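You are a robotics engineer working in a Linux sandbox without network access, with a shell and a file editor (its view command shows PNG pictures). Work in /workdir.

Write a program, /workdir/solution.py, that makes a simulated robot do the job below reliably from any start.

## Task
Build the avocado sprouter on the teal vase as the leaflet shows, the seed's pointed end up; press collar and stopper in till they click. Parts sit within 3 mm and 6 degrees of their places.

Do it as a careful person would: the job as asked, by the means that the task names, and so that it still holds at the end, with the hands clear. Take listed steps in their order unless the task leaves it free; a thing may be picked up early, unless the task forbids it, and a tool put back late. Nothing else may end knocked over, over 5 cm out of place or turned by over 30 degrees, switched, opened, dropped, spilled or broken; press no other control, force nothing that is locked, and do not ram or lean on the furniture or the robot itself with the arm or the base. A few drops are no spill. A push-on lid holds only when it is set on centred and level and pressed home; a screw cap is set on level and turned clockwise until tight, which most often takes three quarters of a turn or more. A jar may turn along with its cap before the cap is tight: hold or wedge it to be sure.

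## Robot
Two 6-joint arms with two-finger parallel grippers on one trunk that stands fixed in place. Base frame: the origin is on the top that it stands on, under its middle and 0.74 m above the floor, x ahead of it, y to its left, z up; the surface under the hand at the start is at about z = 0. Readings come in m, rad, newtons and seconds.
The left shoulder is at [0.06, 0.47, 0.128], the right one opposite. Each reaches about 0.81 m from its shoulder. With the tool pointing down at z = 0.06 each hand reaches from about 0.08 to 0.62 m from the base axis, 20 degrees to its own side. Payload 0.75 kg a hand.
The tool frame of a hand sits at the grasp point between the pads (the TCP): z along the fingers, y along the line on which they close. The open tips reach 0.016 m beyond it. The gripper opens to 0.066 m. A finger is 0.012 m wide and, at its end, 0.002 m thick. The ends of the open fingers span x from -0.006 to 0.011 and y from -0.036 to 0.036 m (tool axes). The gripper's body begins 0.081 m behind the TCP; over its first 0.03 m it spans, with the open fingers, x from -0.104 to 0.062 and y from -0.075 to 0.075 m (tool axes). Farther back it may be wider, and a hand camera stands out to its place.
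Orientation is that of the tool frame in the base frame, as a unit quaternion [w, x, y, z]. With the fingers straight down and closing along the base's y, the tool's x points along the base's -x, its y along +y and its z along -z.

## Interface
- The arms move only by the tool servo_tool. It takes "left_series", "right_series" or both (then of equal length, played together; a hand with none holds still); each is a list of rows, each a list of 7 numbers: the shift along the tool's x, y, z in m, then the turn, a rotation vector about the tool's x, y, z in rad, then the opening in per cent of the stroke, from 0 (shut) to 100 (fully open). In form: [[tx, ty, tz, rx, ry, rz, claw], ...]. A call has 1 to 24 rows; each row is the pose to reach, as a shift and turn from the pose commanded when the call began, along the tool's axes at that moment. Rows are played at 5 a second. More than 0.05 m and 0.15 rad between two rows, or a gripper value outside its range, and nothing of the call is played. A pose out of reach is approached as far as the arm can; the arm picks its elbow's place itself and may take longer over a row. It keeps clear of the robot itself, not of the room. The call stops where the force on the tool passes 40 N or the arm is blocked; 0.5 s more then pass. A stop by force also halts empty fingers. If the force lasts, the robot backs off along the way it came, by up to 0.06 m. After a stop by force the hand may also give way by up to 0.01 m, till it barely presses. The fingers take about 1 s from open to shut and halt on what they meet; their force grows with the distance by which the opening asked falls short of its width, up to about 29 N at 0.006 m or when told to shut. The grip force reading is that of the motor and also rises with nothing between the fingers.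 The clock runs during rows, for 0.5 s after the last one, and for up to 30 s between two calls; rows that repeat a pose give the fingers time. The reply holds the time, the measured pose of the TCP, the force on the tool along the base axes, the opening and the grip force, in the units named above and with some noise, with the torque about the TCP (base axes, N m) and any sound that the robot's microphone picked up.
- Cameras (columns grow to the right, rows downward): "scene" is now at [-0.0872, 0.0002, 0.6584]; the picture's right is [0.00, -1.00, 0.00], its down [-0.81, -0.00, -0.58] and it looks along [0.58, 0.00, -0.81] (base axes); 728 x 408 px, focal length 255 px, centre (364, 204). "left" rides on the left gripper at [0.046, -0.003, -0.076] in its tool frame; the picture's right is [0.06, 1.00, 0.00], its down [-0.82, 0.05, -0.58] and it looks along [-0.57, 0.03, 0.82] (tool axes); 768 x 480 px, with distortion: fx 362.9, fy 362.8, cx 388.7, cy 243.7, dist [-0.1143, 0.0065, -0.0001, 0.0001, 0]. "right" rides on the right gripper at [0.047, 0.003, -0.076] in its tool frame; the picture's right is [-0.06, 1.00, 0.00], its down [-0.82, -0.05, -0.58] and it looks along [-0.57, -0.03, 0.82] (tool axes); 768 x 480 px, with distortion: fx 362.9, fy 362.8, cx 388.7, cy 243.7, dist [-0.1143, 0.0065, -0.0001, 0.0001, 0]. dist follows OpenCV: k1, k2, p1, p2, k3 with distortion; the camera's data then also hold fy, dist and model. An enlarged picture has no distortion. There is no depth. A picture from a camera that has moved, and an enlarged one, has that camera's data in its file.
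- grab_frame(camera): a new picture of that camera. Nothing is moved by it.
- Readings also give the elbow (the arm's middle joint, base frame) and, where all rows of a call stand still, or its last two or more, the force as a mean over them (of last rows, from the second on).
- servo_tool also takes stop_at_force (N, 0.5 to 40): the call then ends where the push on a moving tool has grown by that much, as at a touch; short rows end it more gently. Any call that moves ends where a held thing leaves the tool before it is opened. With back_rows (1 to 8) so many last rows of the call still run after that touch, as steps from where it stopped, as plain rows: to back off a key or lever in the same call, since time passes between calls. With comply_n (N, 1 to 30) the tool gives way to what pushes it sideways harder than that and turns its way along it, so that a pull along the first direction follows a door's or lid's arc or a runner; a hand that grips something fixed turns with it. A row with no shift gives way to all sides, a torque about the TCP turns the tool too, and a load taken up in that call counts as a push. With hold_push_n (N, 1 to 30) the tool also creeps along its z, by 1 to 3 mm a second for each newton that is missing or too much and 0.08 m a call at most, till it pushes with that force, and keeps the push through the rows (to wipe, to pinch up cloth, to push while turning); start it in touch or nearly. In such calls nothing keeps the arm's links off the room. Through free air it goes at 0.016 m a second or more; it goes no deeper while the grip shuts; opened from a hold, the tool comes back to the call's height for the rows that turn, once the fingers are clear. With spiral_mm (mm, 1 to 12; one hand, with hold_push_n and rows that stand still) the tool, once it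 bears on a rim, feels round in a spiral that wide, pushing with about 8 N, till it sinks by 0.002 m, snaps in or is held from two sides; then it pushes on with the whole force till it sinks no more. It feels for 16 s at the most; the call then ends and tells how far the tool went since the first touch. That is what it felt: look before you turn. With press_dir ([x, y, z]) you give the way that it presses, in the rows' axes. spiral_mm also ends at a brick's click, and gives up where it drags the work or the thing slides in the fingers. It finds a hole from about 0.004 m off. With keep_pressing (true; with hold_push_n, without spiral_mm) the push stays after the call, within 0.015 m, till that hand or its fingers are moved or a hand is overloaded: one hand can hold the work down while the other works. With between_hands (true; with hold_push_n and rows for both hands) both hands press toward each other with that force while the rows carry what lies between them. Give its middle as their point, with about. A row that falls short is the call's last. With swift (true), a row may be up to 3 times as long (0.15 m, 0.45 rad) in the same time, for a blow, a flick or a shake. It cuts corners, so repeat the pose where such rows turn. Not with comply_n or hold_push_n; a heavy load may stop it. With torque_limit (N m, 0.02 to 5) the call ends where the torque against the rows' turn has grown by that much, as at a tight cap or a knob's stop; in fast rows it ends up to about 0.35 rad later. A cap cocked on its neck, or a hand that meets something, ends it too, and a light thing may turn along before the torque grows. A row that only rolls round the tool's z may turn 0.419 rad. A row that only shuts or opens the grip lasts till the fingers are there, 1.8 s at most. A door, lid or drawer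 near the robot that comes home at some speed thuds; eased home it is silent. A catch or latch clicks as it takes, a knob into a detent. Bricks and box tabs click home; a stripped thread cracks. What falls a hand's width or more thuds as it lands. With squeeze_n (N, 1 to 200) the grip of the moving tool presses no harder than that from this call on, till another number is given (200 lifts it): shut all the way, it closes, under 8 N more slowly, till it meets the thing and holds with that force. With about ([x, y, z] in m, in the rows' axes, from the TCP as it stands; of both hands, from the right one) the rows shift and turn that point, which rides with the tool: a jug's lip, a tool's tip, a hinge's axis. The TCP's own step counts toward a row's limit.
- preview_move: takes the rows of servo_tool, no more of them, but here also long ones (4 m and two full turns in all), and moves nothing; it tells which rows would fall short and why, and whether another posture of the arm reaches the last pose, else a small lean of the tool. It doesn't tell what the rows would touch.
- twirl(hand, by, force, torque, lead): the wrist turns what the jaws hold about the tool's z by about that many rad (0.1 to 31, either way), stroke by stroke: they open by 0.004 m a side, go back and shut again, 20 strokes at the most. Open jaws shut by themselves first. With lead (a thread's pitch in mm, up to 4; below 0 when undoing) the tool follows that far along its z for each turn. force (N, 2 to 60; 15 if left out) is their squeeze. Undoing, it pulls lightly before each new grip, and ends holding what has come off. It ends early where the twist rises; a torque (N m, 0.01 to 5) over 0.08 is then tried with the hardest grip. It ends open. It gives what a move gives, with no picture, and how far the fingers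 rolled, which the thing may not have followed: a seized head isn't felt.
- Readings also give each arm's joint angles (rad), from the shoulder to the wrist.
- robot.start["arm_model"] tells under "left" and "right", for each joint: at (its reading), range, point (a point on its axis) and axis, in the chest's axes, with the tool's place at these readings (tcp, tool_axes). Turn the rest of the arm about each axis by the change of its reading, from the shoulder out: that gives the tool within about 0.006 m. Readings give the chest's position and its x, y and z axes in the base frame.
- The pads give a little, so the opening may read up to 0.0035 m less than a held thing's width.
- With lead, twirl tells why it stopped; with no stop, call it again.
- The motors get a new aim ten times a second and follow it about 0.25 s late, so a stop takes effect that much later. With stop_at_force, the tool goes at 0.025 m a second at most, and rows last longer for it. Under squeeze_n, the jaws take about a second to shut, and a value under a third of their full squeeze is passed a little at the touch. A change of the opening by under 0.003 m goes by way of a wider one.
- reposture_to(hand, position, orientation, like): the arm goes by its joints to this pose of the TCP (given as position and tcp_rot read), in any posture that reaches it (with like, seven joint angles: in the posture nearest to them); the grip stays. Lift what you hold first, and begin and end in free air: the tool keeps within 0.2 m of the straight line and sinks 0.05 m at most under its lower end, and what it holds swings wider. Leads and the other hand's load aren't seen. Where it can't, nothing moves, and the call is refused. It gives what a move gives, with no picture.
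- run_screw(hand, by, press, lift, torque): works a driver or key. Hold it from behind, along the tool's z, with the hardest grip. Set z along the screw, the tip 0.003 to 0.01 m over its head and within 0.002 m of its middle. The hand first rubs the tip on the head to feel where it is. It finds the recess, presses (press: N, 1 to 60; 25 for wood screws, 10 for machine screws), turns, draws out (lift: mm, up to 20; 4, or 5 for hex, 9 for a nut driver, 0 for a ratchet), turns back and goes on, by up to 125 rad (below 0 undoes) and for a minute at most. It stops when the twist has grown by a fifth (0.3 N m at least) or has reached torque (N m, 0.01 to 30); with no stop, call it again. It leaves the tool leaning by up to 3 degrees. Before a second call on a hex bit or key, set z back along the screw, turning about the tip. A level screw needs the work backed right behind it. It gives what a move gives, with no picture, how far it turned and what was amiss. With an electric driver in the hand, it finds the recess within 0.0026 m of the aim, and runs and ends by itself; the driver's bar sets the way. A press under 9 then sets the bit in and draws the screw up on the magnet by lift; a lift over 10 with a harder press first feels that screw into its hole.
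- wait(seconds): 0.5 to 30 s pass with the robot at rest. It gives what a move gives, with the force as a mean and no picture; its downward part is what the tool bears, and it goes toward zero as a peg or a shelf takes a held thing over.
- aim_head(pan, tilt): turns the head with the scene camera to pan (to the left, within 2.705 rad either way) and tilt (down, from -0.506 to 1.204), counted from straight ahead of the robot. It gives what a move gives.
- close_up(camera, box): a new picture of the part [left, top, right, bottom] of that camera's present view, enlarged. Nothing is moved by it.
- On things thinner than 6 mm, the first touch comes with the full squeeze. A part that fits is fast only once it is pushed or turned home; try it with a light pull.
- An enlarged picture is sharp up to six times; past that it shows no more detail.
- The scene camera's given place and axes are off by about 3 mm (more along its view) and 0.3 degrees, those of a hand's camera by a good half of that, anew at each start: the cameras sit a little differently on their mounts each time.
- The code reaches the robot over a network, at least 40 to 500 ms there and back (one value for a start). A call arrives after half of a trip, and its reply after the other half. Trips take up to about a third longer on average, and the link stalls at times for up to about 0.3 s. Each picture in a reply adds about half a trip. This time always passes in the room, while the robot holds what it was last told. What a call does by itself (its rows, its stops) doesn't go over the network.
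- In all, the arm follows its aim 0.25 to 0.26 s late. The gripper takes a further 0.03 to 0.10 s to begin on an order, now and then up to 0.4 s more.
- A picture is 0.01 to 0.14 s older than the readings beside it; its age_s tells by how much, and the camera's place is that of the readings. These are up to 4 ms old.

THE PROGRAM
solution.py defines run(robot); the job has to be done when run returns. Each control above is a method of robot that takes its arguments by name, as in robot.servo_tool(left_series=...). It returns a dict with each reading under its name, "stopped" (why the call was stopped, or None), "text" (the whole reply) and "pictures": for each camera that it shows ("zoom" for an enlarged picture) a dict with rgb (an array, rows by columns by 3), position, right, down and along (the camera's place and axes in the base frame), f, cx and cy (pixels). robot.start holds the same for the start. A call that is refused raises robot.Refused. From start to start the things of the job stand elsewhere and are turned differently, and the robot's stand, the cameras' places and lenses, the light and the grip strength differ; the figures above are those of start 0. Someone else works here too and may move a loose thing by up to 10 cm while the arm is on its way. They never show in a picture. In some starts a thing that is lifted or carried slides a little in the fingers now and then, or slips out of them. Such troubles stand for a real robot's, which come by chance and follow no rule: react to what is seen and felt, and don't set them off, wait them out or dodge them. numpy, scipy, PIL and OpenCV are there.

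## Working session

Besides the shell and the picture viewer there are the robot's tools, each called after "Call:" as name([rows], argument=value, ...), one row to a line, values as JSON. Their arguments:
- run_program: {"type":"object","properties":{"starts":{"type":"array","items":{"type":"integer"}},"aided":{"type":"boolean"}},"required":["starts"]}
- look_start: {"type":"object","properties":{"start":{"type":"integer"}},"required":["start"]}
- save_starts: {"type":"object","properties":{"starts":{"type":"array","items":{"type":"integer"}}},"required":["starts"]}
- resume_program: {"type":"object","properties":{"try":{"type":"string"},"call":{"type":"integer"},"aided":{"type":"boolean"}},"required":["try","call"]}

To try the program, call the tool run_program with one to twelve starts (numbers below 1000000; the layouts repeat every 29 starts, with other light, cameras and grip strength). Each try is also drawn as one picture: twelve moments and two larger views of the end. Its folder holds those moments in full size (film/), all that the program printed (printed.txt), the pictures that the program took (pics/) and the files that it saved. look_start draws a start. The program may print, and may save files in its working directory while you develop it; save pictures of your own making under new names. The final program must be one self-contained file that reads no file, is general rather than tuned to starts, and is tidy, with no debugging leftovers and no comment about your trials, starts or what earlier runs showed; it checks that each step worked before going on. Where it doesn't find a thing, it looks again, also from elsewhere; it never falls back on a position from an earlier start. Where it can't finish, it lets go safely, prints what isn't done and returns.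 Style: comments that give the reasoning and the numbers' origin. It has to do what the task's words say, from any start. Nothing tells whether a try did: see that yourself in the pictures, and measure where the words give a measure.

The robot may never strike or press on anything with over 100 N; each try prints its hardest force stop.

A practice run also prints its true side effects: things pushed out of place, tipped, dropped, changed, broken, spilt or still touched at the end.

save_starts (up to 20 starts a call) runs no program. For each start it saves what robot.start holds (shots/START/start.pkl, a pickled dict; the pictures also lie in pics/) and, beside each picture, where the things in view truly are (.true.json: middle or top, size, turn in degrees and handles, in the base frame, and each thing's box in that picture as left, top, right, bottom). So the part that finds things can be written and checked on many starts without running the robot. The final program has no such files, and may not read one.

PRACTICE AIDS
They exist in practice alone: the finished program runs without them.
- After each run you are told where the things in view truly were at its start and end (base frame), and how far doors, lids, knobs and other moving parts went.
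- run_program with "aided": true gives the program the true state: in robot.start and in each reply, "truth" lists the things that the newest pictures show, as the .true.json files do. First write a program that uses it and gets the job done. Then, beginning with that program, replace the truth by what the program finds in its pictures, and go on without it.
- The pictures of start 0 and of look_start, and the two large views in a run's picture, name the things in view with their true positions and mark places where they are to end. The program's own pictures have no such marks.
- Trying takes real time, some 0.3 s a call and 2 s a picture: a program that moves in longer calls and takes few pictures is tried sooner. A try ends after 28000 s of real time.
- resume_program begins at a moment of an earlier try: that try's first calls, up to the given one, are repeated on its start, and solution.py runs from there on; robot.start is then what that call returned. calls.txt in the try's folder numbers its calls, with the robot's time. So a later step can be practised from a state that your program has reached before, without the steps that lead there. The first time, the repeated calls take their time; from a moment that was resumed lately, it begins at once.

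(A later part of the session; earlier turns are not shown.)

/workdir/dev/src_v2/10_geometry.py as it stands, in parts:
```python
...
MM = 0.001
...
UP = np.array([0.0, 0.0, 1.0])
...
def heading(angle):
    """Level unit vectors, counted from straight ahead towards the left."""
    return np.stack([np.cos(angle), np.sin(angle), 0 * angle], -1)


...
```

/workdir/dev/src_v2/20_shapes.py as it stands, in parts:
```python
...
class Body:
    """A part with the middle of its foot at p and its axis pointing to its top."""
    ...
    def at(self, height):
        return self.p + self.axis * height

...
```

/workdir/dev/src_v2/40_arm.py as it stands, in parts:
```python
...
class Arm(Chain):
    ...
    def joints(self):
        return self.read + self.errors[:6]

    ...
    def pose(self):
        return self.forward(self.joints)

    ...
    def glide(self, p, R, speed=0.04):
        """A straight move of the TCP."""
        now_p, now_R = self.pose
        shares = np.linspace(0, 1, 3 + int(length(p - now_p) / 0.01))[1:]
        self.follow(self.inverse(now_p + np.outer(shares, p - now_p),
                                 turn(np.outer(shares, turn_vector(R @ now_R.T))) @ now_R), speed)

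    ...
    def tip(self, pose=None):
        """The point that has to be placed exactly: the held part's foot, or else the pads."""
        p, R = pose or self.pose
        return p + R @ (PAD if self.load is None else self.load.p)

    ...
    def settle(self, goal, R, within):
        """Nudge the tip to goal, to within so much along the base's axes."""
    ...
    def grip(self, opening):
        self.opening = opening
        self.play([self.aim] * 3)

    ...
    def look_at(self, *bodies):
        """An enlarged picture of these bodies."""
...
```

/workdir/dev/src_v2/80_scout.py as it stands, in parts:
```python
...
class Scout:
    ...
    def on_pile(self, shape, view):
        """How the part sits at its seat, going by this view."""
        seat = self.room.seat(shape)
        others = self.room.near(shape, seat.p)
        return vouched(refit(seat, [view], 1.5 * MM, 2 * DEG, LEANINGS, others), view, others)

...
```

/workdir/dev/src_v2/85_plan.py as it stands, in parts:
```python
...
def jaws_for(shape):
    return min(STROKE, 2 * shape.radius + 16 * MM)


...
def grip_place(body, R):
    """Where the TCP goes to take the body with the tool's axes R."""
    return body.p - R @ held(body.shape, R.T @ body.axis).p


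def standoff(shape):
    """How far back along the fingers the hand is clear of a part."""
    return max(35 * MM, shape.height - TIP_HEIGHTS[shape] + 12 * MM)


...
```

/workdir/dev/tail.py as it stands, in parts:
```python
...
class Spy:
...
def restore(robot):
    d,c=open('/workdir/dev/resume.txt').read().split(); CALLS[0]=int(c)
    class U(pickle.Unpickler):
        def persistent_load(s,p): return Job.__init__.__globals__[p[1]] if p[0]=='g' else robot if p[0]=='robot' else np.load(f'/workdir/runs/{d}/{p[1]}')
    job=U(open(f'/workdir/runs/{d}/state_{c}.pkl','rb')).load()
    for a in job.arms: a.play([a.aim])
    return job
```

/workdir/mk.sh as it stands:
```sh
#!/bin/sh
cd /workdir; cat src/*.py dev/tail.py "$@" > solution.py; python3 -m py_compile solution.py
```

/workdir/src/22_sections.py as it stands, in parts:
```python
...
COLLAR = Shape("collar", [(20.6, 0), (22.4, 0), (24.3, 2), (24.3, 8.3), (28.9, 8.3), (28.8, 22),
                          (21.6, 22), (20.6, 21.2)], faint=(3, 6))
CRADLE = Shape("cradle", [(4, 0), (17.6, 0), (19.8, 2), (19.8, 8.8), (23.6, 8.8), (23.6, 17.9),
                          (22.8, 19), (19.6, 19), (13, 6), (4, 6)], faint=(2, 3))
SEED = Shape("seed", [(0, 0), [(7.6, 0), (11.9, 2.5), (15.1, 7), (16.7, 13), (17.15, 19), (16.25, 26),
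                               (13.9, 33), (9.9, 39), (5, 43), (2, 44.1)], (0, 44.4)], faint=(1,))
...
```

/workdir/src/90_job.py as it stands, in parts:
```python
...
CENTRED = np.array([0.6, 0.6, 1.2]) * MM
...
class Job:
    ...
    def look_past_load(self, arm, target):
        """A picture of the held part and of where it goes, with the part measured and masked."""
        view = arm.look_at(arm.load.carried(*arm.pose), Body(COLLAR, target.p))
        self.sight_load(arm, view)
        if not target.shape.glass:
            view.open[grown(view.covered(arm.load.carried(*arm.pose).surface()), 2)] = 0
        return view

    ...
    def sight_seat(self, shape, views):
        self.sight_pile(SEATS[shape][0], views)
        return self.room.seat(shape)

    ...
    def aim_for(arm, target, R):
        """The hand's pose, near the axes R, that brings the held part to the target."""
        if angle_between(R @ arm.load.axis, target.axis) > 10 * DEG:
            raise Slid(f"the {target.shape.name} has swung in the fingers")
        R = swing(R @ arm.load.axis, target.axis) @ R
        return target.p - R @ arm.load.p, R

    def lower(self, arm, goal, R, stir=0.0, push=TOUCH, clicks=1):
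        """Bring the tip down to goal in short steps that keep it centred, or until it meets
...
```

```bash
cd /workdir && sed -n '/^\[147\]/,/^\[200\]/p' runs/044_start134/log.txt | grep -a -v -e creep -e refit -e route -e confirm | sed 's/want.*got/got/' | cut -c1-130 | tail -42; grep -a -e '  seat' -e '  set' runs/044_start134/log.txt | cut -c1-110; ls runs/044_start134 | grep -a 'set.jpg'
```

```text
   lower [-0.6  0.3 -1. ] tilt 0.5 push -1.3 1
    nudge [ 0.3 -0.2 -0. ] err [-0.4  0.3 -0.2] got [-0.   0.   0.5  0.  -0. ] F [-0.2 -0.7 -0.1]
    nudge [ 0.4 -0.2  0.1] err [-0.3  0.2 -0.1] got [ 0.1  0.1 -0.   0.  -0.3] F [ 0.1 -1.4 -0.2]
   lower [-0.6  0.4  1.8] tilt 0.5 push -2.2 1
    nudge [ 0.3 -0.2 -1.8] err [ 1.6 -0.5  0.8] got [ -0.3   0.7   4.7   5.4 -14.7] F [ 3.  -2.2  3.5]
   lower [ 1.3 -0.3  0.8] tilt 0.5 push 1.5 1
    nudge [-0.7  0.2 -1.2] err [ 0.8 -0.3  1.1] got [-0.4 -0.5  1.4  0.9 -2.8] F [ 2.5 -1.4  5.8]
   lower [ 1.5 -0.5  0.7] tilt 0.6 push 3.8 1
    nudge [-0.7  0.2 -1.2] err [ 0.7 -0.2  1.2] got [ 0.  -4.   6.2 -0.  -8.4] F [ 4.3 -3.7  4.4]
   lower [ 1.5 -0.4  0.8] tilt 0.9 push 2.4 1
    nudge [-0.7  0.2 -1.2] err [ 0.7 -0.2  1.2] got [-0.2 -0.   0.   0.4 -0. ] F [ 4.1 -4.2  6.2]
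   lower [ 1.5 -0.5  0.8] tilt 0.9 push 4.2 1
[181]   peck failed seed [ 1.6 -0.7  0.8]
    nudge [-1.2  0.5 12.9] err [-2.2  2.4 -4.3] got [ -0.4  -1.5 -35.   -1.6  67.4] F [-1.3  2.  -3.7]
    nudge [ 1.3 -1.7  6.4] err [-0.3  0.6  0.4] got [  0.3  -0.  -23.5  -0.4  24.3] F [-2.2  3.  -3.8]
  load [ 0.  0. -0.] [ 0.1  0.1 -0. ] 0.95 0.0311 | mine [341.2 162.4 160.5] 0.7
  seat cradle [340.3 160.8  -0.7] 0.82 [ 0.  0. -0.] 0.78 | mine [340.6 160.8 125.5] 0.1
  peck seed 0.0012 0.0015
   lower [ 0.5  1.7 13.4] tilt 0.9 push -5.8 1
    nudge [-0.3 -0.9 -3. ] err [-0.5 -0.7  1.8] got [ -4.2  -0.7   6.1   0.9 -10.8] F [ 3.3 -2.8  2.2]
   lower [-0.2  0.2 12.2] tilt 0.6 push 0.2 1
    nudge [ 0.1 -0.1 -3. ] err [-0.3 -1.2 -0.1] got [ -0.2  -0.   12.5  -4.8 -20.2] F [ 3.  -3.6  1.5]
   lower [-0.4 -1.1  9. ] tilt 0.6 push -0.5 1
    nudge [ 0.2  0.6 -3. ] err [-0.5 -0.2  0.9] got [ 0.4 -0.4  8.  -0.9 -8.5] F [ 2.4 -2.9  1.7]
   lower [-0.8 -0.8  6.9] tilt 0.6 push -0.3 1
    nudge [ 0.4  0.4 -3. ] err [-0.5 -0.5 -0.3] got [ -0.3   0.2  12.   -0.6 -16.2] F [ 3.4 -3.1  1.5]
   lower [-0.9 -0.9  3.7] tilt 0.6 push -0.5 1
    nudge [ 0.4  0.5 -3. ] err [ 0.5 -0.6 -0.5] got [ -0.   -0.2  14.5   2.9 -23. ] F [ 3.6 -4.2  0.8]
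   lower [ 0.1 -1.1  0.1] tilt 0.9 push -1.2 1
    nudge [-0.1  0.8 -0.8] err [0.6 0.2 0.5] got [-0.3 -0.4  1.5  6.3 -0.3] F [ 3.5 -2.8  1.1]
    nudge [-0.3  0.  -0.4] err [0.2 0.2 0.2] got [ 0.1 -0.   0.5  0.2  0.4] F [ 3.  -3.9  1. ]
   lower [0.5 0.2 2.6] tilt 0.8 push -1.0 1
    nudge [-0.2 -0.1 -2.6] err [0.2 0.3 0.9] got [ 0.2  0.1  6.   0.4 -7.4] F [ 2.7 -2.8  2.1]
   lower [0.5 0.4 0.9] tilt 0.9 push 0.0 1
    nudge [-0.2 -0.2 -1.2] err [ 0.6 -0.2  1.1] got [ 0.1 -0.1  1.1 -0.3 -3.8] F [ 3.  -2.8  5.1]
   lower [0.8 0.  0.8] tilt 1.0 push 3.0 1
    nudge [-0.4 -0.  -1.2] err [ 0.4 -0.7  1.2] got [ 1.4 -1.2  2.4 -5.6 -5.8] F [ 3.5 -1.7  6.8]
   lower [ 0.8 -0.7  0.9] tilt 1.3 push 4.7 1
  seat cradle [340.5 160.8  -0.1] 0.73 [ 0.3  0.1 -0.1] 0.81 | mine [341. 161. 126.] 0.0
  set [ 1.6  0.  -0.4] [-0.1 -0.1] 0.98 | mine [342.4 161.  144.3] 0.1
  direct 25.21
[200] dome right 1.57 pitch 10 [0.16 0.   0.  ]
  seat vase [340.2 160.9  -0. ] 0.84 [0. 0. 0.] 0.86 | mine [340.2 160.9  56. ] 0.0
  seat vase [340.3 160.9   0.2] 0.81 [-0.  0.  0.] 0.81 | mine [340.3 160.9  56.2] 0.0
  seat vase [340.4 160.9   0.3] 0.86 [-0.  0.  0.] 0.85 | mine [340.4 160.9  56.3] 0.0
  set [ 0.  -0.   0.4] [0. 0.] 0.86 | mine [340.4 160.9 115.2] 0.1
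  seat collar [340.4 160.3   0.2] 0.85 [0. 0. 0.] 0.87 | mine [340.4 160.3 114.7] 0.0
  seat collar [340.4 160.5   0.2] 0.85 [-0.1  0.  -0. ] 0.85 | mine [340.3 160.5 114.7] 0.0
  seat collar [340.4 160.4   0.3] 0.85 [-0. -0.  0.] 0.87 | mine [340.4 160.4 114.8] 0.0
  seat collar [340.  160.4   0.3] 0.88 [ 0.  0. -0.] 0.88 | mine [340.1 160.4 114.8] 0.0
  set [ 0.3  0.4 -0.3] [ 0.2 -0.1] 0.93 | mine [340.4 160.8 126.2] 0.3
  seat cradle [340.4 160.8  -0.6] 0.85 [0. 0. 0.] 0.88 | mine [340.6 160.9 125.6] 0.0
  seat cradle [340.4 160.7  -0.7] 0.85 [0. 0. 0.] 0.86 | mine [340.6 160.9 125.5] 0.0
  seat cradle [340.3 160.8  -0.7] 0.82 [ 0.  0. -0.] 0.78 | mine [340.6 160.8 125.5] 0.1
  seat cradle [340.5 160.8  -0.1] 0.73 [ 0.3  0.1 -0.1] 0.81 | mine [341. 161. 126.] 0.0
  set [ 1.6  0.  -0.4] [-0.1 -0.1] 0.98 | mine [342.4 161.  144.3] 0.1
  seat cradle [339.6 160.6   0.4] 0.65 [ 0.2  0.  -0. ] 0.7 | mine [340.5 161.  126.6] 0.0
  seat cradle [339.7 160.9   0.6] 0.62 [ 0.5  0.  -0.1] 0.66 | mine [340.5 161.1 126.7] 0.0
  seat cradle [339.6 160.9   0.2] 0.64 [ 0.5  0.  -0.1] 0.59 | mine [340.3 161.1 126.4] 0.0
  set [ 0.9  0.5 -0.1] [ 0.2 -0.4] 0.73 | mine [341.2 161.5 167. ] 0.5
  seat dome [340.9 161.2  -0.2] 0.78 [0.  0.1 0. ] 0.75 | mine [341.1 161.4 166.8] 0.1
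  seat dome [340.9 161.   -0.4] 0.78 [-0.1  0.2 -0. ] 0.78 | mine [341.2 161.2 166.5] 0.1
  seat dome [341.9 160.8  -0.3] 0.68 [ 0.   0.1 -0. ] 0.75 | mine [342.1 161.1 166.7] 0.0
  set [ 0.1 -0.1  0.2] [0.  0.1] 0.92 | mine [342.1 161.  210.8] 0.1
  seat stopper [342.  161.   -0.2] 0.79 [ 0. -0. -0.] 0.93 | mine [342.1 160.9 210.6] 0.0
  seat vase [339.7 160.3   0.5] 0.74 [-0.3  0.3 -0. ] 0.71 | mine [339.5 160.7  56.5] 0.0
dbg_075_set.jpg
dbg_145_set.jpg
dbg_198_set.jpg
dbg_295_set.jpg
dbg_340_set.jpg
```

```bash
cd /workdir && cat > dev/z2.py <<'EOF'

def run(robot):
    robot=Spy(robot); job=restore(robot); robot.job=job
    arm,seat,R,depth=job.args; room=job.room
    u=heading(arm.joints[0]); M=np.array([u,np.cross(UP,u),UP])
    def see(tag):
        old=room.seat(SEED); pre=arm.tip()-old.p
        job.sight_seat(SEED,[job.look_past_load(arm,old)]); c=room.bodies[CRADLE].at(6*MM)
        print(tag,'by readings',np.round(M@pre/MM,1),'seen',np.round(M@(arm.tip()-c)/MM,1),round(room.bodies[CRADLE].score,2),round(arm.load.score,2),'wound',np.round(arm.wound*1e3,1))
        return Body(SEED,c)
    for k in range(3):
        job.lower(arm,seat.at(4*MM),R); seat=see('at 4')
        arm.settle(seat.at(2*MM),R,CENTRED); seat=see('at 2')
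        job.lower(arm,seat.at(0.3*MM),R); seat=see('down')
        load=arm.load
        arm.grip(jaws_for(SEED))
        v=arm.look_at(seat,Body(COLLAR,seat.at(-0.01))); job.sight_seat(SEED,[v]); b=job.scout.on_pile(SEED,v); c=room.bodies[CRADLE].at(6*MM)
        print('open',np.round(M@(b.p-c)/MM,1),np.round(M@(b.middle-Body(SEED,c).middle)/MM,1),round(b.score,2),'tip',np.round(M@(arm.tip()-c)/MM,1))
        p=arm.pose[0]; arm.glide(p-R[:,2]*standoff(SEED),R,0.03)
        v=arm.look_at(seat,Body(COLLAR,seat.at(-0.01))); job.sight_seat(SEED,[v]); b=job.scout.on_pile(SEED,v); c=room.bodies[CRADLE].at(6*MM)
        print('away',np.round(M@(b.p-c)/MM,1),np.round(M@(b.middle-Body(SEED,c).middle)/MM,1),round(b.score,2))
        if k==2: break
        arm.load=None; p=grip_place(b,R); arm.glide(p+1.5*MM*UP,R,0.025); arm.settle(arm.tip((p,R)),R,0.8*MM); arm.grip(0.0); arm.load=load
        arm.glide(arm.pose[0]+25*MM*UP,R); seat=Body(SEED,c); arm.settle(seat.at(18*MM),R,3*MM); seat=see('at 18'); R=job.aim_for(arm,seat,R)[1]
EOF
./mk.sh dev/z2.py; for s in 130 142; do grep -a -n -e '^\[' -e 'peck seed' runs/044_start$s/log.txt | grep -a -A2 'seed left'; ls runs/044_start$s | grep state_ | sort -t_ -k2 -n | tr '\n' ' '; done
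```

```text
312:[197] seed left 0.57 pitch 10 [0.364 0.122 0.123]
341:  peck seed 0.0006 0.0011
368:[228] dome left 0.37 pitch 18 [0.365 0.121 0.125]
state_42.pkl state_56.pkl state_81.pkl state_103.pkl state_113.pkl state_124.pkl state_152.pkl state_169.pkl state_194.pkl state_216.pkl state_226.pkl state_252.pkl state_260.pkl state_288.pkl state_311.pkl state_321.pkl state_336.pkl 259:[161] seed left 0.63 pitch 18 [0.288 0.147 0.123]
291:  peck seed 0.0006 0.0011
317:[196] dome left 0.27 pitch 10 [0.288 0.146 0.126]
state_43.pkl state_71.pkl state_95.pkl state_106.pkl state_118.pkl state_128.pkl state_149.pkl state_159.pkl state_184.pkl state_194.pkl state_218.pkl state_232.pkl state_260.pkl state_285.pkl state_294.pkl state_306.pkl 
```

```bash
cd /workdir && echo "044_start130 216" > dev/resume.txt
```

```text
(no output)
```

Call:
resume_program(try="044_start130", call=216)

```text
start 130: the program ran to its end; ended at 478 s after 73 calls; force stops 0; side effects: none; picture: runs/045_start130/film.png
truly, at the start (base frame, m): sprouting vase middle [0.287, 0.084, 0.056], turned 162.0 degrees; seed cradle middle [0.146, -0.09, 0.01], turned -89.0 degrees; avocado seed middle [0.232, -0.338, 0.022], turned -133.0 degrees; glass dome middle [0.405, -0.011, 0.042], turned 152.0 degrees; cork collar middle [0.434, -0.096, 0.011], turned 87.0 degrees; vent stopper middle [0.22, -0.192, 0.012], turned 180.0 degrees; sprouter leaflet middle [0.598, 0.06, 0.133], turned -88.0 degrees; sprouter parts tray middle [0.322, -0.17, 0.007], turned -78.0 degrees
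truly, at the end (base frame, m): sprouting vase middle [0.366, 0.121, 0.056], turned 161.0 degrees; seed cradle middle [0.366, 0.121, 0.126], turned -66.0 degrees; avocado seed middle [0.366, 0.121, 0.145], turned -67.0 degrees; glass dome middle [0.405, -0.011, 0.042], turned 152.0 degrees; cork collar middle [0.366, 0.121, 0.115], turned 149.0 degrees; vent stopper middle [0.22, -0.192, 0.012], turned 180.0 degrees; sprouter leaflet middle [0.598, 0.06, 0.133], turned -88.0 degrees; sprouter parts tray middle [0.322, -0.17, 0.007], turned -78.0 degrees
at 4 by readings [-0.7 -0.3  4.5] seen [-0.3 -1.4  4.4] 0.91 0.95 wound [-1.2 -0.3  5.   1.5 -2.  -0.9]
at 2 by readings [ 0.  -0.1  2.2] seen [ 0.8 -1.2  2.4] 0.93 0.93 wound [-1.5  3.   5.   1.5 -2.  -1.5]
down by readings [-0.2  1.6  0.9] seen [0.6 0.2 0.9] 0.89 0.94 wound [-1.5  2.8  5.  -1.5 -2.  -1.5]
open [ 0.6 -0.1 -0.2] [ 0.5 -0.  -0.2] 0.98 tip [ 0.1  0.2 -0.6]
away [ 0.3 -0.  -0.2] [ 0.4  0.  -0.2] 0.92
at 18 by readings [-0.2 -0.  21.1] seen [ 0.3 -0.7 20.1] 0.85 0.96 wound [ 1.5 -0.6  5.  -1.5 -2.   1.5]
at 4 by readings [-0.3 -0.2  2.8] seen [ 0.  -1.6  2.8] 0.9 0.93 wound [-0.8  0.   5.  -0.3 -2.  -1.4]
at 2 by readings [ 0.5 -0.6  2.7] seen [ 1.  -1.4  3.1] 0.92 0.94 wound [-1.1 -0.1 -1.8  1.5 -0.2 -0.9]
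down by readings [1.1 1.4 0.8] seen [1.5 0.  0.9] 0.91 0.96 wound [-1.5  2.4  4.5  0.  -2.  -1.5]
open [ 1.6 -0.4 -0.1] [ 1.4 -0.3 -0.1] 0.97 tip [ 1.6 -0.9  1. ]
away [ 1.5 -0.3 -0.3] [ 1.4 -0.2 -0.3] 1.0
at 18 by readings [ 0.8  1.6 19.3] seen [-0.2 -0.6 20. ] 0.86 0.8 wound [ 1.1  0.4  5.  -1.5 -2.   0.1]
at 4 by readings [0.5 0.4 4.2] seen [-0.1 -0.9  4.8] 0.87 0.97 wound [-1.1 -0.1  5.  -0.7 -2.   1.5]
at 2 by readings [-0.5  1.2  1.4] seen [ 0.1 -0.4  2.3] 0.91 0.97 wound [-1.5  0.7  0.7 -1.5 -1.7 -0.5]
down by readings [-0.8  1.2 -0.5] seen [-0.5 -0.4 -0.2] 0.89 0.96 wound [-1.5  2.   5.   0.3 -2.  -1.5]
open [-0.3 -0.7 -0.2] [-0.2 -0.6 -0.2] 0.97 tip [-0.7 -1.1  0.4]
away [-0.1 -0.7 -0.7] [-0.1 -0.7 -0.7] 0.97
```

```bash
cd /workdir && echo "044_start142 184" > dev/resume.txt
```

```text
(no output)
```

Call:
resume_program(try="044_start142", call=184)

```text
start 142: the program ran to its end; ended at 424 s after 72 calls; force stops 0; side effects: none; picture: runs/046_start142/film.png
truly, at the start (base frame, m): sprouting vase middle [0.291, 0.147, 0.056], turned -89.0 degrees; seed cradle middle [0.354, 0.033, 0.01], turned -140.0 degrees; avocado seed middle [0.177, -0.077, 0.022], turned 93.0 degrees; glass dome middle [0.258, 0.031, 0.042], turned 139.0 degrees; cork collar middle [0.447, -0.126, 0.011], turned 179.0 degrees; vent stopper middle [0.331, -0.192, 0.017], turned -119.0 degrees; sprouter parts tray middle [0.322, -0.17, 0.007], turned -90.0 degrees; sprouter leaflet middle [0.602, 0.028, 0.133], turned -92.0 degrees
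truly, at the end (base frame, m): sprouting vase middle [0.291, 0.147, 0.056], turned -89.0 degrees; seed cradle middle [0.291, 0.147, 0.126], turned -155.0 degrees; avocado seed middle [0.292, 0.145, 0.145], turned 103.0 degrees; glass dome middle [0.258, 0.031, 0.042], turned 139.0 degrees; cork collar middle [0.291, 0.147, 0.115], turned -31.0 degrees; vent stopper middle [0.331, -0.192, 0.017], turned -119.0 degrees; sprouter leaflet middle [0.602, 0.028, 0.133], turned -92.0 degrees; sprouter parts tray middle [0.322, -0.17, 0.007], turned -90.0 degrees
at 4 by readings [-0.1 -0.1  4.6] seen [ 0.4 -2.   5.6] 0.89 0.9 wound [-0.7 -0.4  5.   1.5 -2.  -1.5]
at 2 by readings [-0.7  0.3  1.8] seen [ 0.2 -1.4  2.6] 0.86 0.93 wound [ 0.2  0.6  4.1 -1.5 -2.   0.9]
down by readings [ 0.1  0.2 -1.3] seen [ 0.6 -1.7 -0.4] 0.88 0.93 wound [-1.5  1.3  5.  -1.5 -2.  -1.5]
open [ 0.  -1.5  0. ] [ 0.3 -1.5  0. ] 0.98 tip [ 0.2 -1.8 -0.1]
away [ 0.5 -1.5 -0.3] [ 0.4 -1.5 -0.3] 0.99
at 18 by readings [-0.8  1.2 19. ] seen [-0.3 -0.4 22. ] 0.72 0.93 wound [ 0.5 -9.5 -5.   1.5  2.  -0.8]
at 4 by readings [ 0.4 -0.3  2.3] seen [ 0.8 -2.4  3.8] 0.89 0.97 wound [-0.7  1.3  5.   1.5 -2.   1.5]
at 2 by readings [-0.2 -0.5  1.7] seen [ 0.8 -2.3  2.8] 0.91 0.97 wound [-0.8  0.4  2.9  1.1  1.8 -0.9]
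down by readings [ 0.6  1.  -0.8] seen [ 1.5 -1.2  0.3] 0.87 0.97 wound [-1.5  0.4  5.   1.5 -2.  -1.5]
open [ 0.5 -0.8  0. ] [ 0.9 -0.8 -0. ] 0.98 tip [ 1.  -1.2  0.3]
away [ 0.6 -0.8  0.2] [ 0.8 -0.8  0.2] 0.97
at 18 by readings [ 0.4 -0.3 20. ] seen [ 0.4 -2.  20.8] 0.76 0.95 wound [ 1.5 -0.1  5.  -1.5 -2.   1.5]
at 4 by readings [-0.6 -0.4  2.6] seen [-0.3 -2.4  3.8] 0.87 0.98 wound [-1.1  0.3  5.   1.5 -2.   0.2]
at 2 by readings [0.1 0.4 2.3] seen [ 0.8 -1.5  3.6] 0.89 1.0 wound [-1.5  0.6 -3.4 -1.5 -0.6 -1.2]
down by readings [0.6 1.7 0.3] seen [ 1.2 -0.3  1.6] 0.91 0.99 wound [-1.5  0.3  4.9 -1.5 -2.  -0.7]
open [ 0.8 -0.3 -0.1] [ 1.1 -0.3 -0.1] 0.97 tip [ 1.  -0.8  1.4]
away [ 0.8 -0.3 -0. ] [ 1.1 -0.3 -0. ] 0.97
```

```bash
cd /workdir && grep -a -v -e refit runs/046_start142/log.txt | cut -c1-170 | head -42; for s in 130 131 134 136 137 142; do echo $s; grep -a creep runs/044_start$s/log.txt | tr -d '[]' | awk '{n++;x+=$2;y+=$3;z+=$4;xx+=$2*$2;yy+=$3*$3} END {print x/n,y/n,z/n,sqrt(xx/n),sqrt(yy/n)}'; done
```

```text
   lower [ 0.6 -0.  13.8] tilt 1.6 push -1.3 1
    nudge [-0.3  0.  -3. ] err [-1.6  2.6 -1.4] want [  0.    0.   10.7  -1.3 -13. ] got [-1.  -0.1 13.   1.6 -2.5] F [ 2.7 -2.8  2.3]
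   lower [-1.3  2.6  9.4] tilt 2.2 push 0.0 1
    nudge [ 0.7 -1.3 -3. ] err [-0.5 -0.1  0.5] want [  0.    0.   12.2  -1.2 -22.2] got [ -0.1  -0.8  11.5  -3.3 -20.4] F [ 1.1 -3.7  1.1]
   lower [-1.2  1.2  6.9] tilt 1.6 push -0.9 1
    nudge [ 0.6 -0.6 -3. ] err [ 0.2 -0.7 -0.8] want [  0.    0.   11.7   0.4 -19.1] got [ -0.2   0.1  15.1  -0.8 -26.8] F [ 1.7 -3.9  2.3]
   lower [-0.4 -0.1  3.1] tilt 1.0 push 0.0 1
    nudge [ 0.2  0.1 -3. ] err [0.1 0.1 0.5] want [  0.    0.   11.1   0.7 -15.2] got [  0.5   0.4   8.8   0.2 -11.7] F [ 1.8 -3.5  1.6]
   lower [-0.1  0.   0.6] tilt 0.9 push -0.4 1
     creep [-1.7 -1.7 -0.8]
  load [ 0.   0.  -0.1] [-0.1  0.3  0. ] 0.9 0.0311 | mine [286.8 145.  150.6] 1.0
  seat cradle [288.4 147.2   0.1] 0.89 [-0.1 -0.1 -0. ] 0.89 | mine [288.1 146.9 126.3] 0.0
    nudge [ 1.1  1.1 -2.7] err [ 1.1  1.2 -0.6] want [  0.    0.    9.6   7.4 -11.5] got [  3.9  -1.1  13.3   7.5 -14.8] F [ 1.8 -3.4  2.5]
    nudge [-0.4 -0.4 -0.1] err [ 0.2  0.5 -0.3] want [ 0.   0.   0.7 -2.9 -1.6] got [-0.8  0.4  0.8  0.9 -0.3] F [ 2.2 -2.8  2. ]
    nudge [-0.3 -0.5  0.1] err [ 0.2  0.6 -0.2] want [ 0.   0.   0.  -2.5 -1. ] got [-0.1 -0.1  0.4 -0.   0.1] F [ 2.  -3.4  1.5]
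    nudge [-0.2 -0.5  0.1] err [-0.2  0.4 -0. ] want [ 0.   0.   0.  -2.4 -1.4] got [-0.8 -0.6  0.4 -0.3  0. ] F [ 2.5 -2.  -0.4]
     creep [-1.6 -1.8 -0.3]
  load [-0.   0.   0.1] [ 0.   0.2 -0. ] 0.93 0.0311 | mine [287.  145.3 147.4] 1.1
  seat cradle [288.3 147.1  -0. ] 0.86 [-0.1 -0.2 -0. ] 0.86 | mine [288.  146.7 126.1] 0.0
   lower [-1.1 -1.   2.3] tilt 0.8 push -2.4 1
    nudge [ 0.5  0.5 -2.3] err [0.9 1.2 1.2] want [  0.    0.    8.3   3.5 -10.9] got [ 3.8 -1.8  5.9  3.  -5.4] F [ 1.6 -2.6  2.4]
   lower [0.4 0.7 1.2] tilt 0.9 push 0.4 1
    nudge [-0.2 -0.4 -1.2] err [ 0.2 -0.1 -1.6] want [ 0.   0.   4.8 -1.8 -7.3] got [  1.2  -1.3  13.   -4.2 -19.4] F [ 3.  -4.3  3.5]
   lower [ 0.3  0.2 -1.6] tilt 0.5 push 0.0 1
     creep [-1.8 -1.9 -0.8]
  load [ 0. -0.  0.] [ 0.1  0.3 -0. ] 0.93 0.0311 | mine [286.9 144.6 144.7] 0.7
  seat cradle [288.3 146.6   0.2] 0.74 [-0.1 -0.1 -0. ] 0.88 | mine [288.  146.4 126.4] 0.0
     creep [-1.8 -1.9 -0.8]
  seat cradle [288.4 146.5  -0.2] 0.54 [-0.1 -0.1 -0. ] 0.48 | mine [288.1 146.2 126. ] 0.0
     creep [-1.8 -1.6 -0.6]
  seat cradle [288.3 147.6   0.4] 0.51 [-0.2 -0.5 -0.1] 0.42 | mine [288.  146.9 126.4] 0.0
    nudge [-1.1  0.2 -4.6] err [ 1.  -0.1  1.7] want [  0.    0.   16.6  -4.9 -19.2] got [ -0.5   0.1  10.9   0.8 -14.5] F [ 1.9 -2.7  2.3]
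    nudge [-1.1  0.1 -2.4] err [-1.4  0.7 -1.4] want [ 0.   0.   8.4 -4.7 -8.3] got [-0.3 -0.4 12.7 -8.3 -7.6] F [ 2.6 -3.3  2.9]
    nudge [ 0.6 -0.3  0.3] err [ 0.5 -0.1 -0.8] want [ 0.   0.   0.   1.5 -3.1] got [  0.6  -0.3   3.5   1.7 -10.1] F [ 2.7 -3.8  1.3]
     creep [-1.6 -1.9 -0.8]
  load [-2.   0.1 -1.1] [ 0.3  3.1 -0.1] 0.93 0.0307 | mine [288.4 145.3 166.9] 3.7
  seat cradle [288.1 146.7   0.1] 0.76 [-0.  -0.1 -0. ] 0.72 | mine [288.  146.4 126.3] 0.1
   lower [-0.5  0.  18. ] tilt 3.7 push -6.4 1
    nudge [ 0.3 -0.  -3. ] err [1.6 1.9 0.8] want [ -2.3 -39.4  69.3   3.7 -94.6] got [  2.9 -40.9  67.7   5.4 -89.7] F [ 3.1 -5.9  1.4]
   lower [ 1.4  1.9 15.8] tilt 0.3 push -0.6 1
    nudge [-0.7 -0.9 -3. ] err [ 0.4  1.1 -0.5] want [  0.    0.   11.9  -6.2 -17.6] got [ -0.2   0.2  12.6  -0.3 -15.6] F [ 1.5 -2.6 -0.8]
   lower [ 1.1  2.  12.3] tilt 0.2 push -2.8 1
130
-0.527692 -0.984615 -0.0615385 0.944376 1.22663
131
0.741509 -0.473585 -0.220755 1.06674 0.918058
134
0.0359375 1.10469 0.071875 0.724892 1.54227
136
-0.454167 -0.275 -0.0729167 1.08032 0.40466
137
0.151064 -0.295745 0.0255319 0.504237 0.786454
142
-1.03667 -1.06 -0.203333 1.66893 1.36516
```

```bash
cd /workdir && for s in 142 134; do echo == $s; grep -a -e creep -e '^learn' -e '^\[.*pitch' -e '^fingers' runs/044_start$s/log.txt | sed 's/^ *creep//; s/moved.*//; s/pitch.*//' | tr '\n' ' ' | tr -s ' ' | fold -w 220; echo; done; ls runs/044_start142/pics | head -30 | tr '\n' ' '; cat runs/044_start142/pics/$(ls runs/044_start142/pics | grep json | sed -n 30p)
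```

```text
== 142
fingers left [ 0.5 -1.8 2.8] 0.983303427696228 [ 0.1 -0.9 0.9] learn left 0.95 36 [-1.1 -2. -0.2] learn left 0.95 37 [-3.5 -1.2 -1.1] learn left 0.94 40 [-0.4 -1.2 -0.1] learn left 0.93 31 [-2.4 -2. -0.4] learn left 0.87
 26 fingers right [-1.2 1.1 0.2] 0.9749453663825989 [ 0.4 -0. 0.3] learn right 0.95 34 [0.9 0.2 0.3] learn right 0.94 25 [0.4 0.1 0.7] learn right 0.97 31 [0.5 0.4 0.3] learn right 0.95 32 [0.4 0.4 0. ] learn right 0.96 
33 [44] collar right 2.13 [ 0.3 -0.1 0.9] [0.1 0. 0.4] learn right 0.9 13 [ 0.1 -0. -0.3] [ 0.3 -0. 0.1] [0.6 0.2 0.1] [ 0.5 0.1 -0.1] [74] collar left 0.73 [-3.9 -0.9 -0.3] [-4. -1. -0.4] learn left 0.85 25 [ 0.5 -0.3 1
. ] [-3.9 -1.2 -0.4] [-1.7 -1.7 -0.4] [-1.7 -1.9 -0.4] [-1.5 -1.9 -0.5] [-1.6 -2. -0.4] [-1.5 -1.8 -0.6] [130] cradle left 0.64 [-1.2 -1.5 -0.7] [-1.2 -1.5 -0.4] learn left 0.88 18 [ 0.6 -0.4 0.4] [-1.1 -1.7 -0.6] [-1.7 
-1.5 -0.4] [-1.2 -1.6 -0.4] [-1.8 -1.8 -0.6] [161] seed left 0.63 [-2.4 -1.9 -0.5] [-2.4 -1.5 -0.5] learn left 0.9 24 [ 0.5 -0.3 0.6] [-2.3 -1.9 -0.6] [-1.7 -1.9 -0.6] [-1.6 -1.6 -0.7] [-1.8 -2. -0.5] [196] dome left 0.2
7 [-1.6 -1.8 -0.7] [-1.8 -1.8 -0.6] learn left 0.92 23 [0.3 0. 0.5] [-1.5 -1.8 -0.7] [-1.5 -1.7 -0.6] [-1.5 -1.8 -0.5] [-1.4 -2. -0.7] [234] stopper right 2.05 [ 0.2 -0.4 0.2] [0.6 0.1 0.2] learn right 0.96 15 [-0.1 0.2 
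-0.3] [ 0.8 -0.1 0.2] [0.5 0.3 0.1] [0.5 0. 0.1] [262] stopper left 0.7 [-2.4 -1.9 -0.4] [-2.7 -1.8 -0.5] learn left 0.91 28 [ 0.2 -0.2 0.5] [-2.8 -1.9 -0.5] [-1.6 -1.9 -0.4] [-1.7 -1.6 -0.6] [-1.9 -1.9 -0.9] [-1.4 -1.8 
-0.5] 
== 134
fingers left [-4.6 -1.5 1.6] 0.9916531443595886 [ 0.2 0.6 -0.6] learn left 0.96 37 [ 0.7 1.7 -1. ] learn left 0.97 38 [ 2.9 2.7 -0.3] learn left 0.96 40 [ 0.2 0.8 -0.6] learn left 0.95 32 [ 0.4 2.3 -0.2] learn left 0.9 2
7 fingers right [-1.7 -0. 3.6] 0.9995934963226318 [ 0. -0. 0.2] learn right 0.94 32 [-0.4 -0.3 0.1] learn right 0.95 26 [0. 0.3 0. ] learn right 0.97 33 [-0.8 -0.3 -0.2] learn right 0.96 36 [-1. -0.1 0.2] learn right 0.9
7 39 [43] collar left 1.04 [0. 1.9 0.8] [-0.2 2.1 0. ] learn left 0.93 14 [-0.1 0. -0.5] [-0. 1.7 0.2] [-0. 1.3 0.3] [-0.5 1.5 0.4] [-0.7 1.6 0.2] [77] cradle right 1.93 [-0.9 0.5 -0.1] [-0.5 0.1 0.1] learn right 0.93 20
 [ 0.4 -0. 0.5] [-0.4 0.3 -0.2] [-0.5 0.1 0. ] [-1. 0.1 0.1] [104] cradle left 0.56 [ 0.2 2.6 -0.2] [ 0.1 2.5 -0.2] learn left 0.91 27 [ 0.7 -0.1 0.7] [ 0.1 2.4 -0.6] [-0.4 1.3 0.2] [-0.4 1.7 -0.1] [-1. 1.4 -1. ] [-0.1 1
.3 -0.3] [147] seed left 0.64 [-0.1 1.8 0.1] [-0.1 1.9 0.3] learn left 0.87 16 [0.6 0.1 0.8] [-0.1 2. -0.1] [-0.4 1.2 0.7] [-0.4 1.7 0.3] [-0.6 1.3 -0. ] [-0.4 1.6 0.1] [200] dome right 1.57 [-0.4 0.3 0.2] [-0.5 0.2 0.2]
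 learn right 0.96 22 [ 0.1 0. -0.2] [-0.6 -0. -0.3] [226] dome left 3.68 [ 1.4 -1.6 0.4] [ 1.4 -1.3 0.5] learn left 0.94 15 [-0.4 0.1 0.5] [ 1.9 -1.5 0.5] [ 1.3 2.3 -0.8] [2. 2.8 0.1] [260] dome left 0.31 [ 0.2 2.7 -0.2]
 [0.6 2.3 0.2] learn left 0.9 25 [0.3 0.1 0.5] [ 0.4 2.3 -0. ] [-0.2 1.8 0.3] [-0.3 1.6 0. ] [-0.3 1.4 0.1] [297] stopper left 0.85 [-0. 2.3 0.1] [ 0.3 2.2 -0. ] learn left 0.89 25 [0.7 0.4 0.7] [ 0.2 2.3 -0.2] [-0.1 1.6
 0.3] [-0.3 1.5 0.4] [-0.4 1.6 0.4] [-0.5 1.7 0.8] 
000_left.json 000_left.png 000_right.json 000_right.png 000_scene.json 000_scene.png 007_scene.json 007_scene.png 008_zoom.json 008_zoom.png 009_zoom.json 009_zoom.png 010_zoom.json 010_zoom.png 011_zoom.json 011_zoom.png 012_zoom.json 012_zoom.png 013_zoom.json 013_zoom.png 014_zoom.json 014_zoom.png 015_zoom.json 015_zoom.png 017_zoom.json 017_zoom.png 018_zoom.json 018_zoom.png 019_zoom.json 019_zoom.png {"position": [-0.0967, -0.0, 0.6483], "right": [0.0001, -1.0, 0.0], "down": [-0.8901, -0.0001, -0.4557], "along": [0.4557, 0.0, -0.8901], "f": 841.7, "cx": 369.5, "cy": 278.4, "age_s": 0.035}
```

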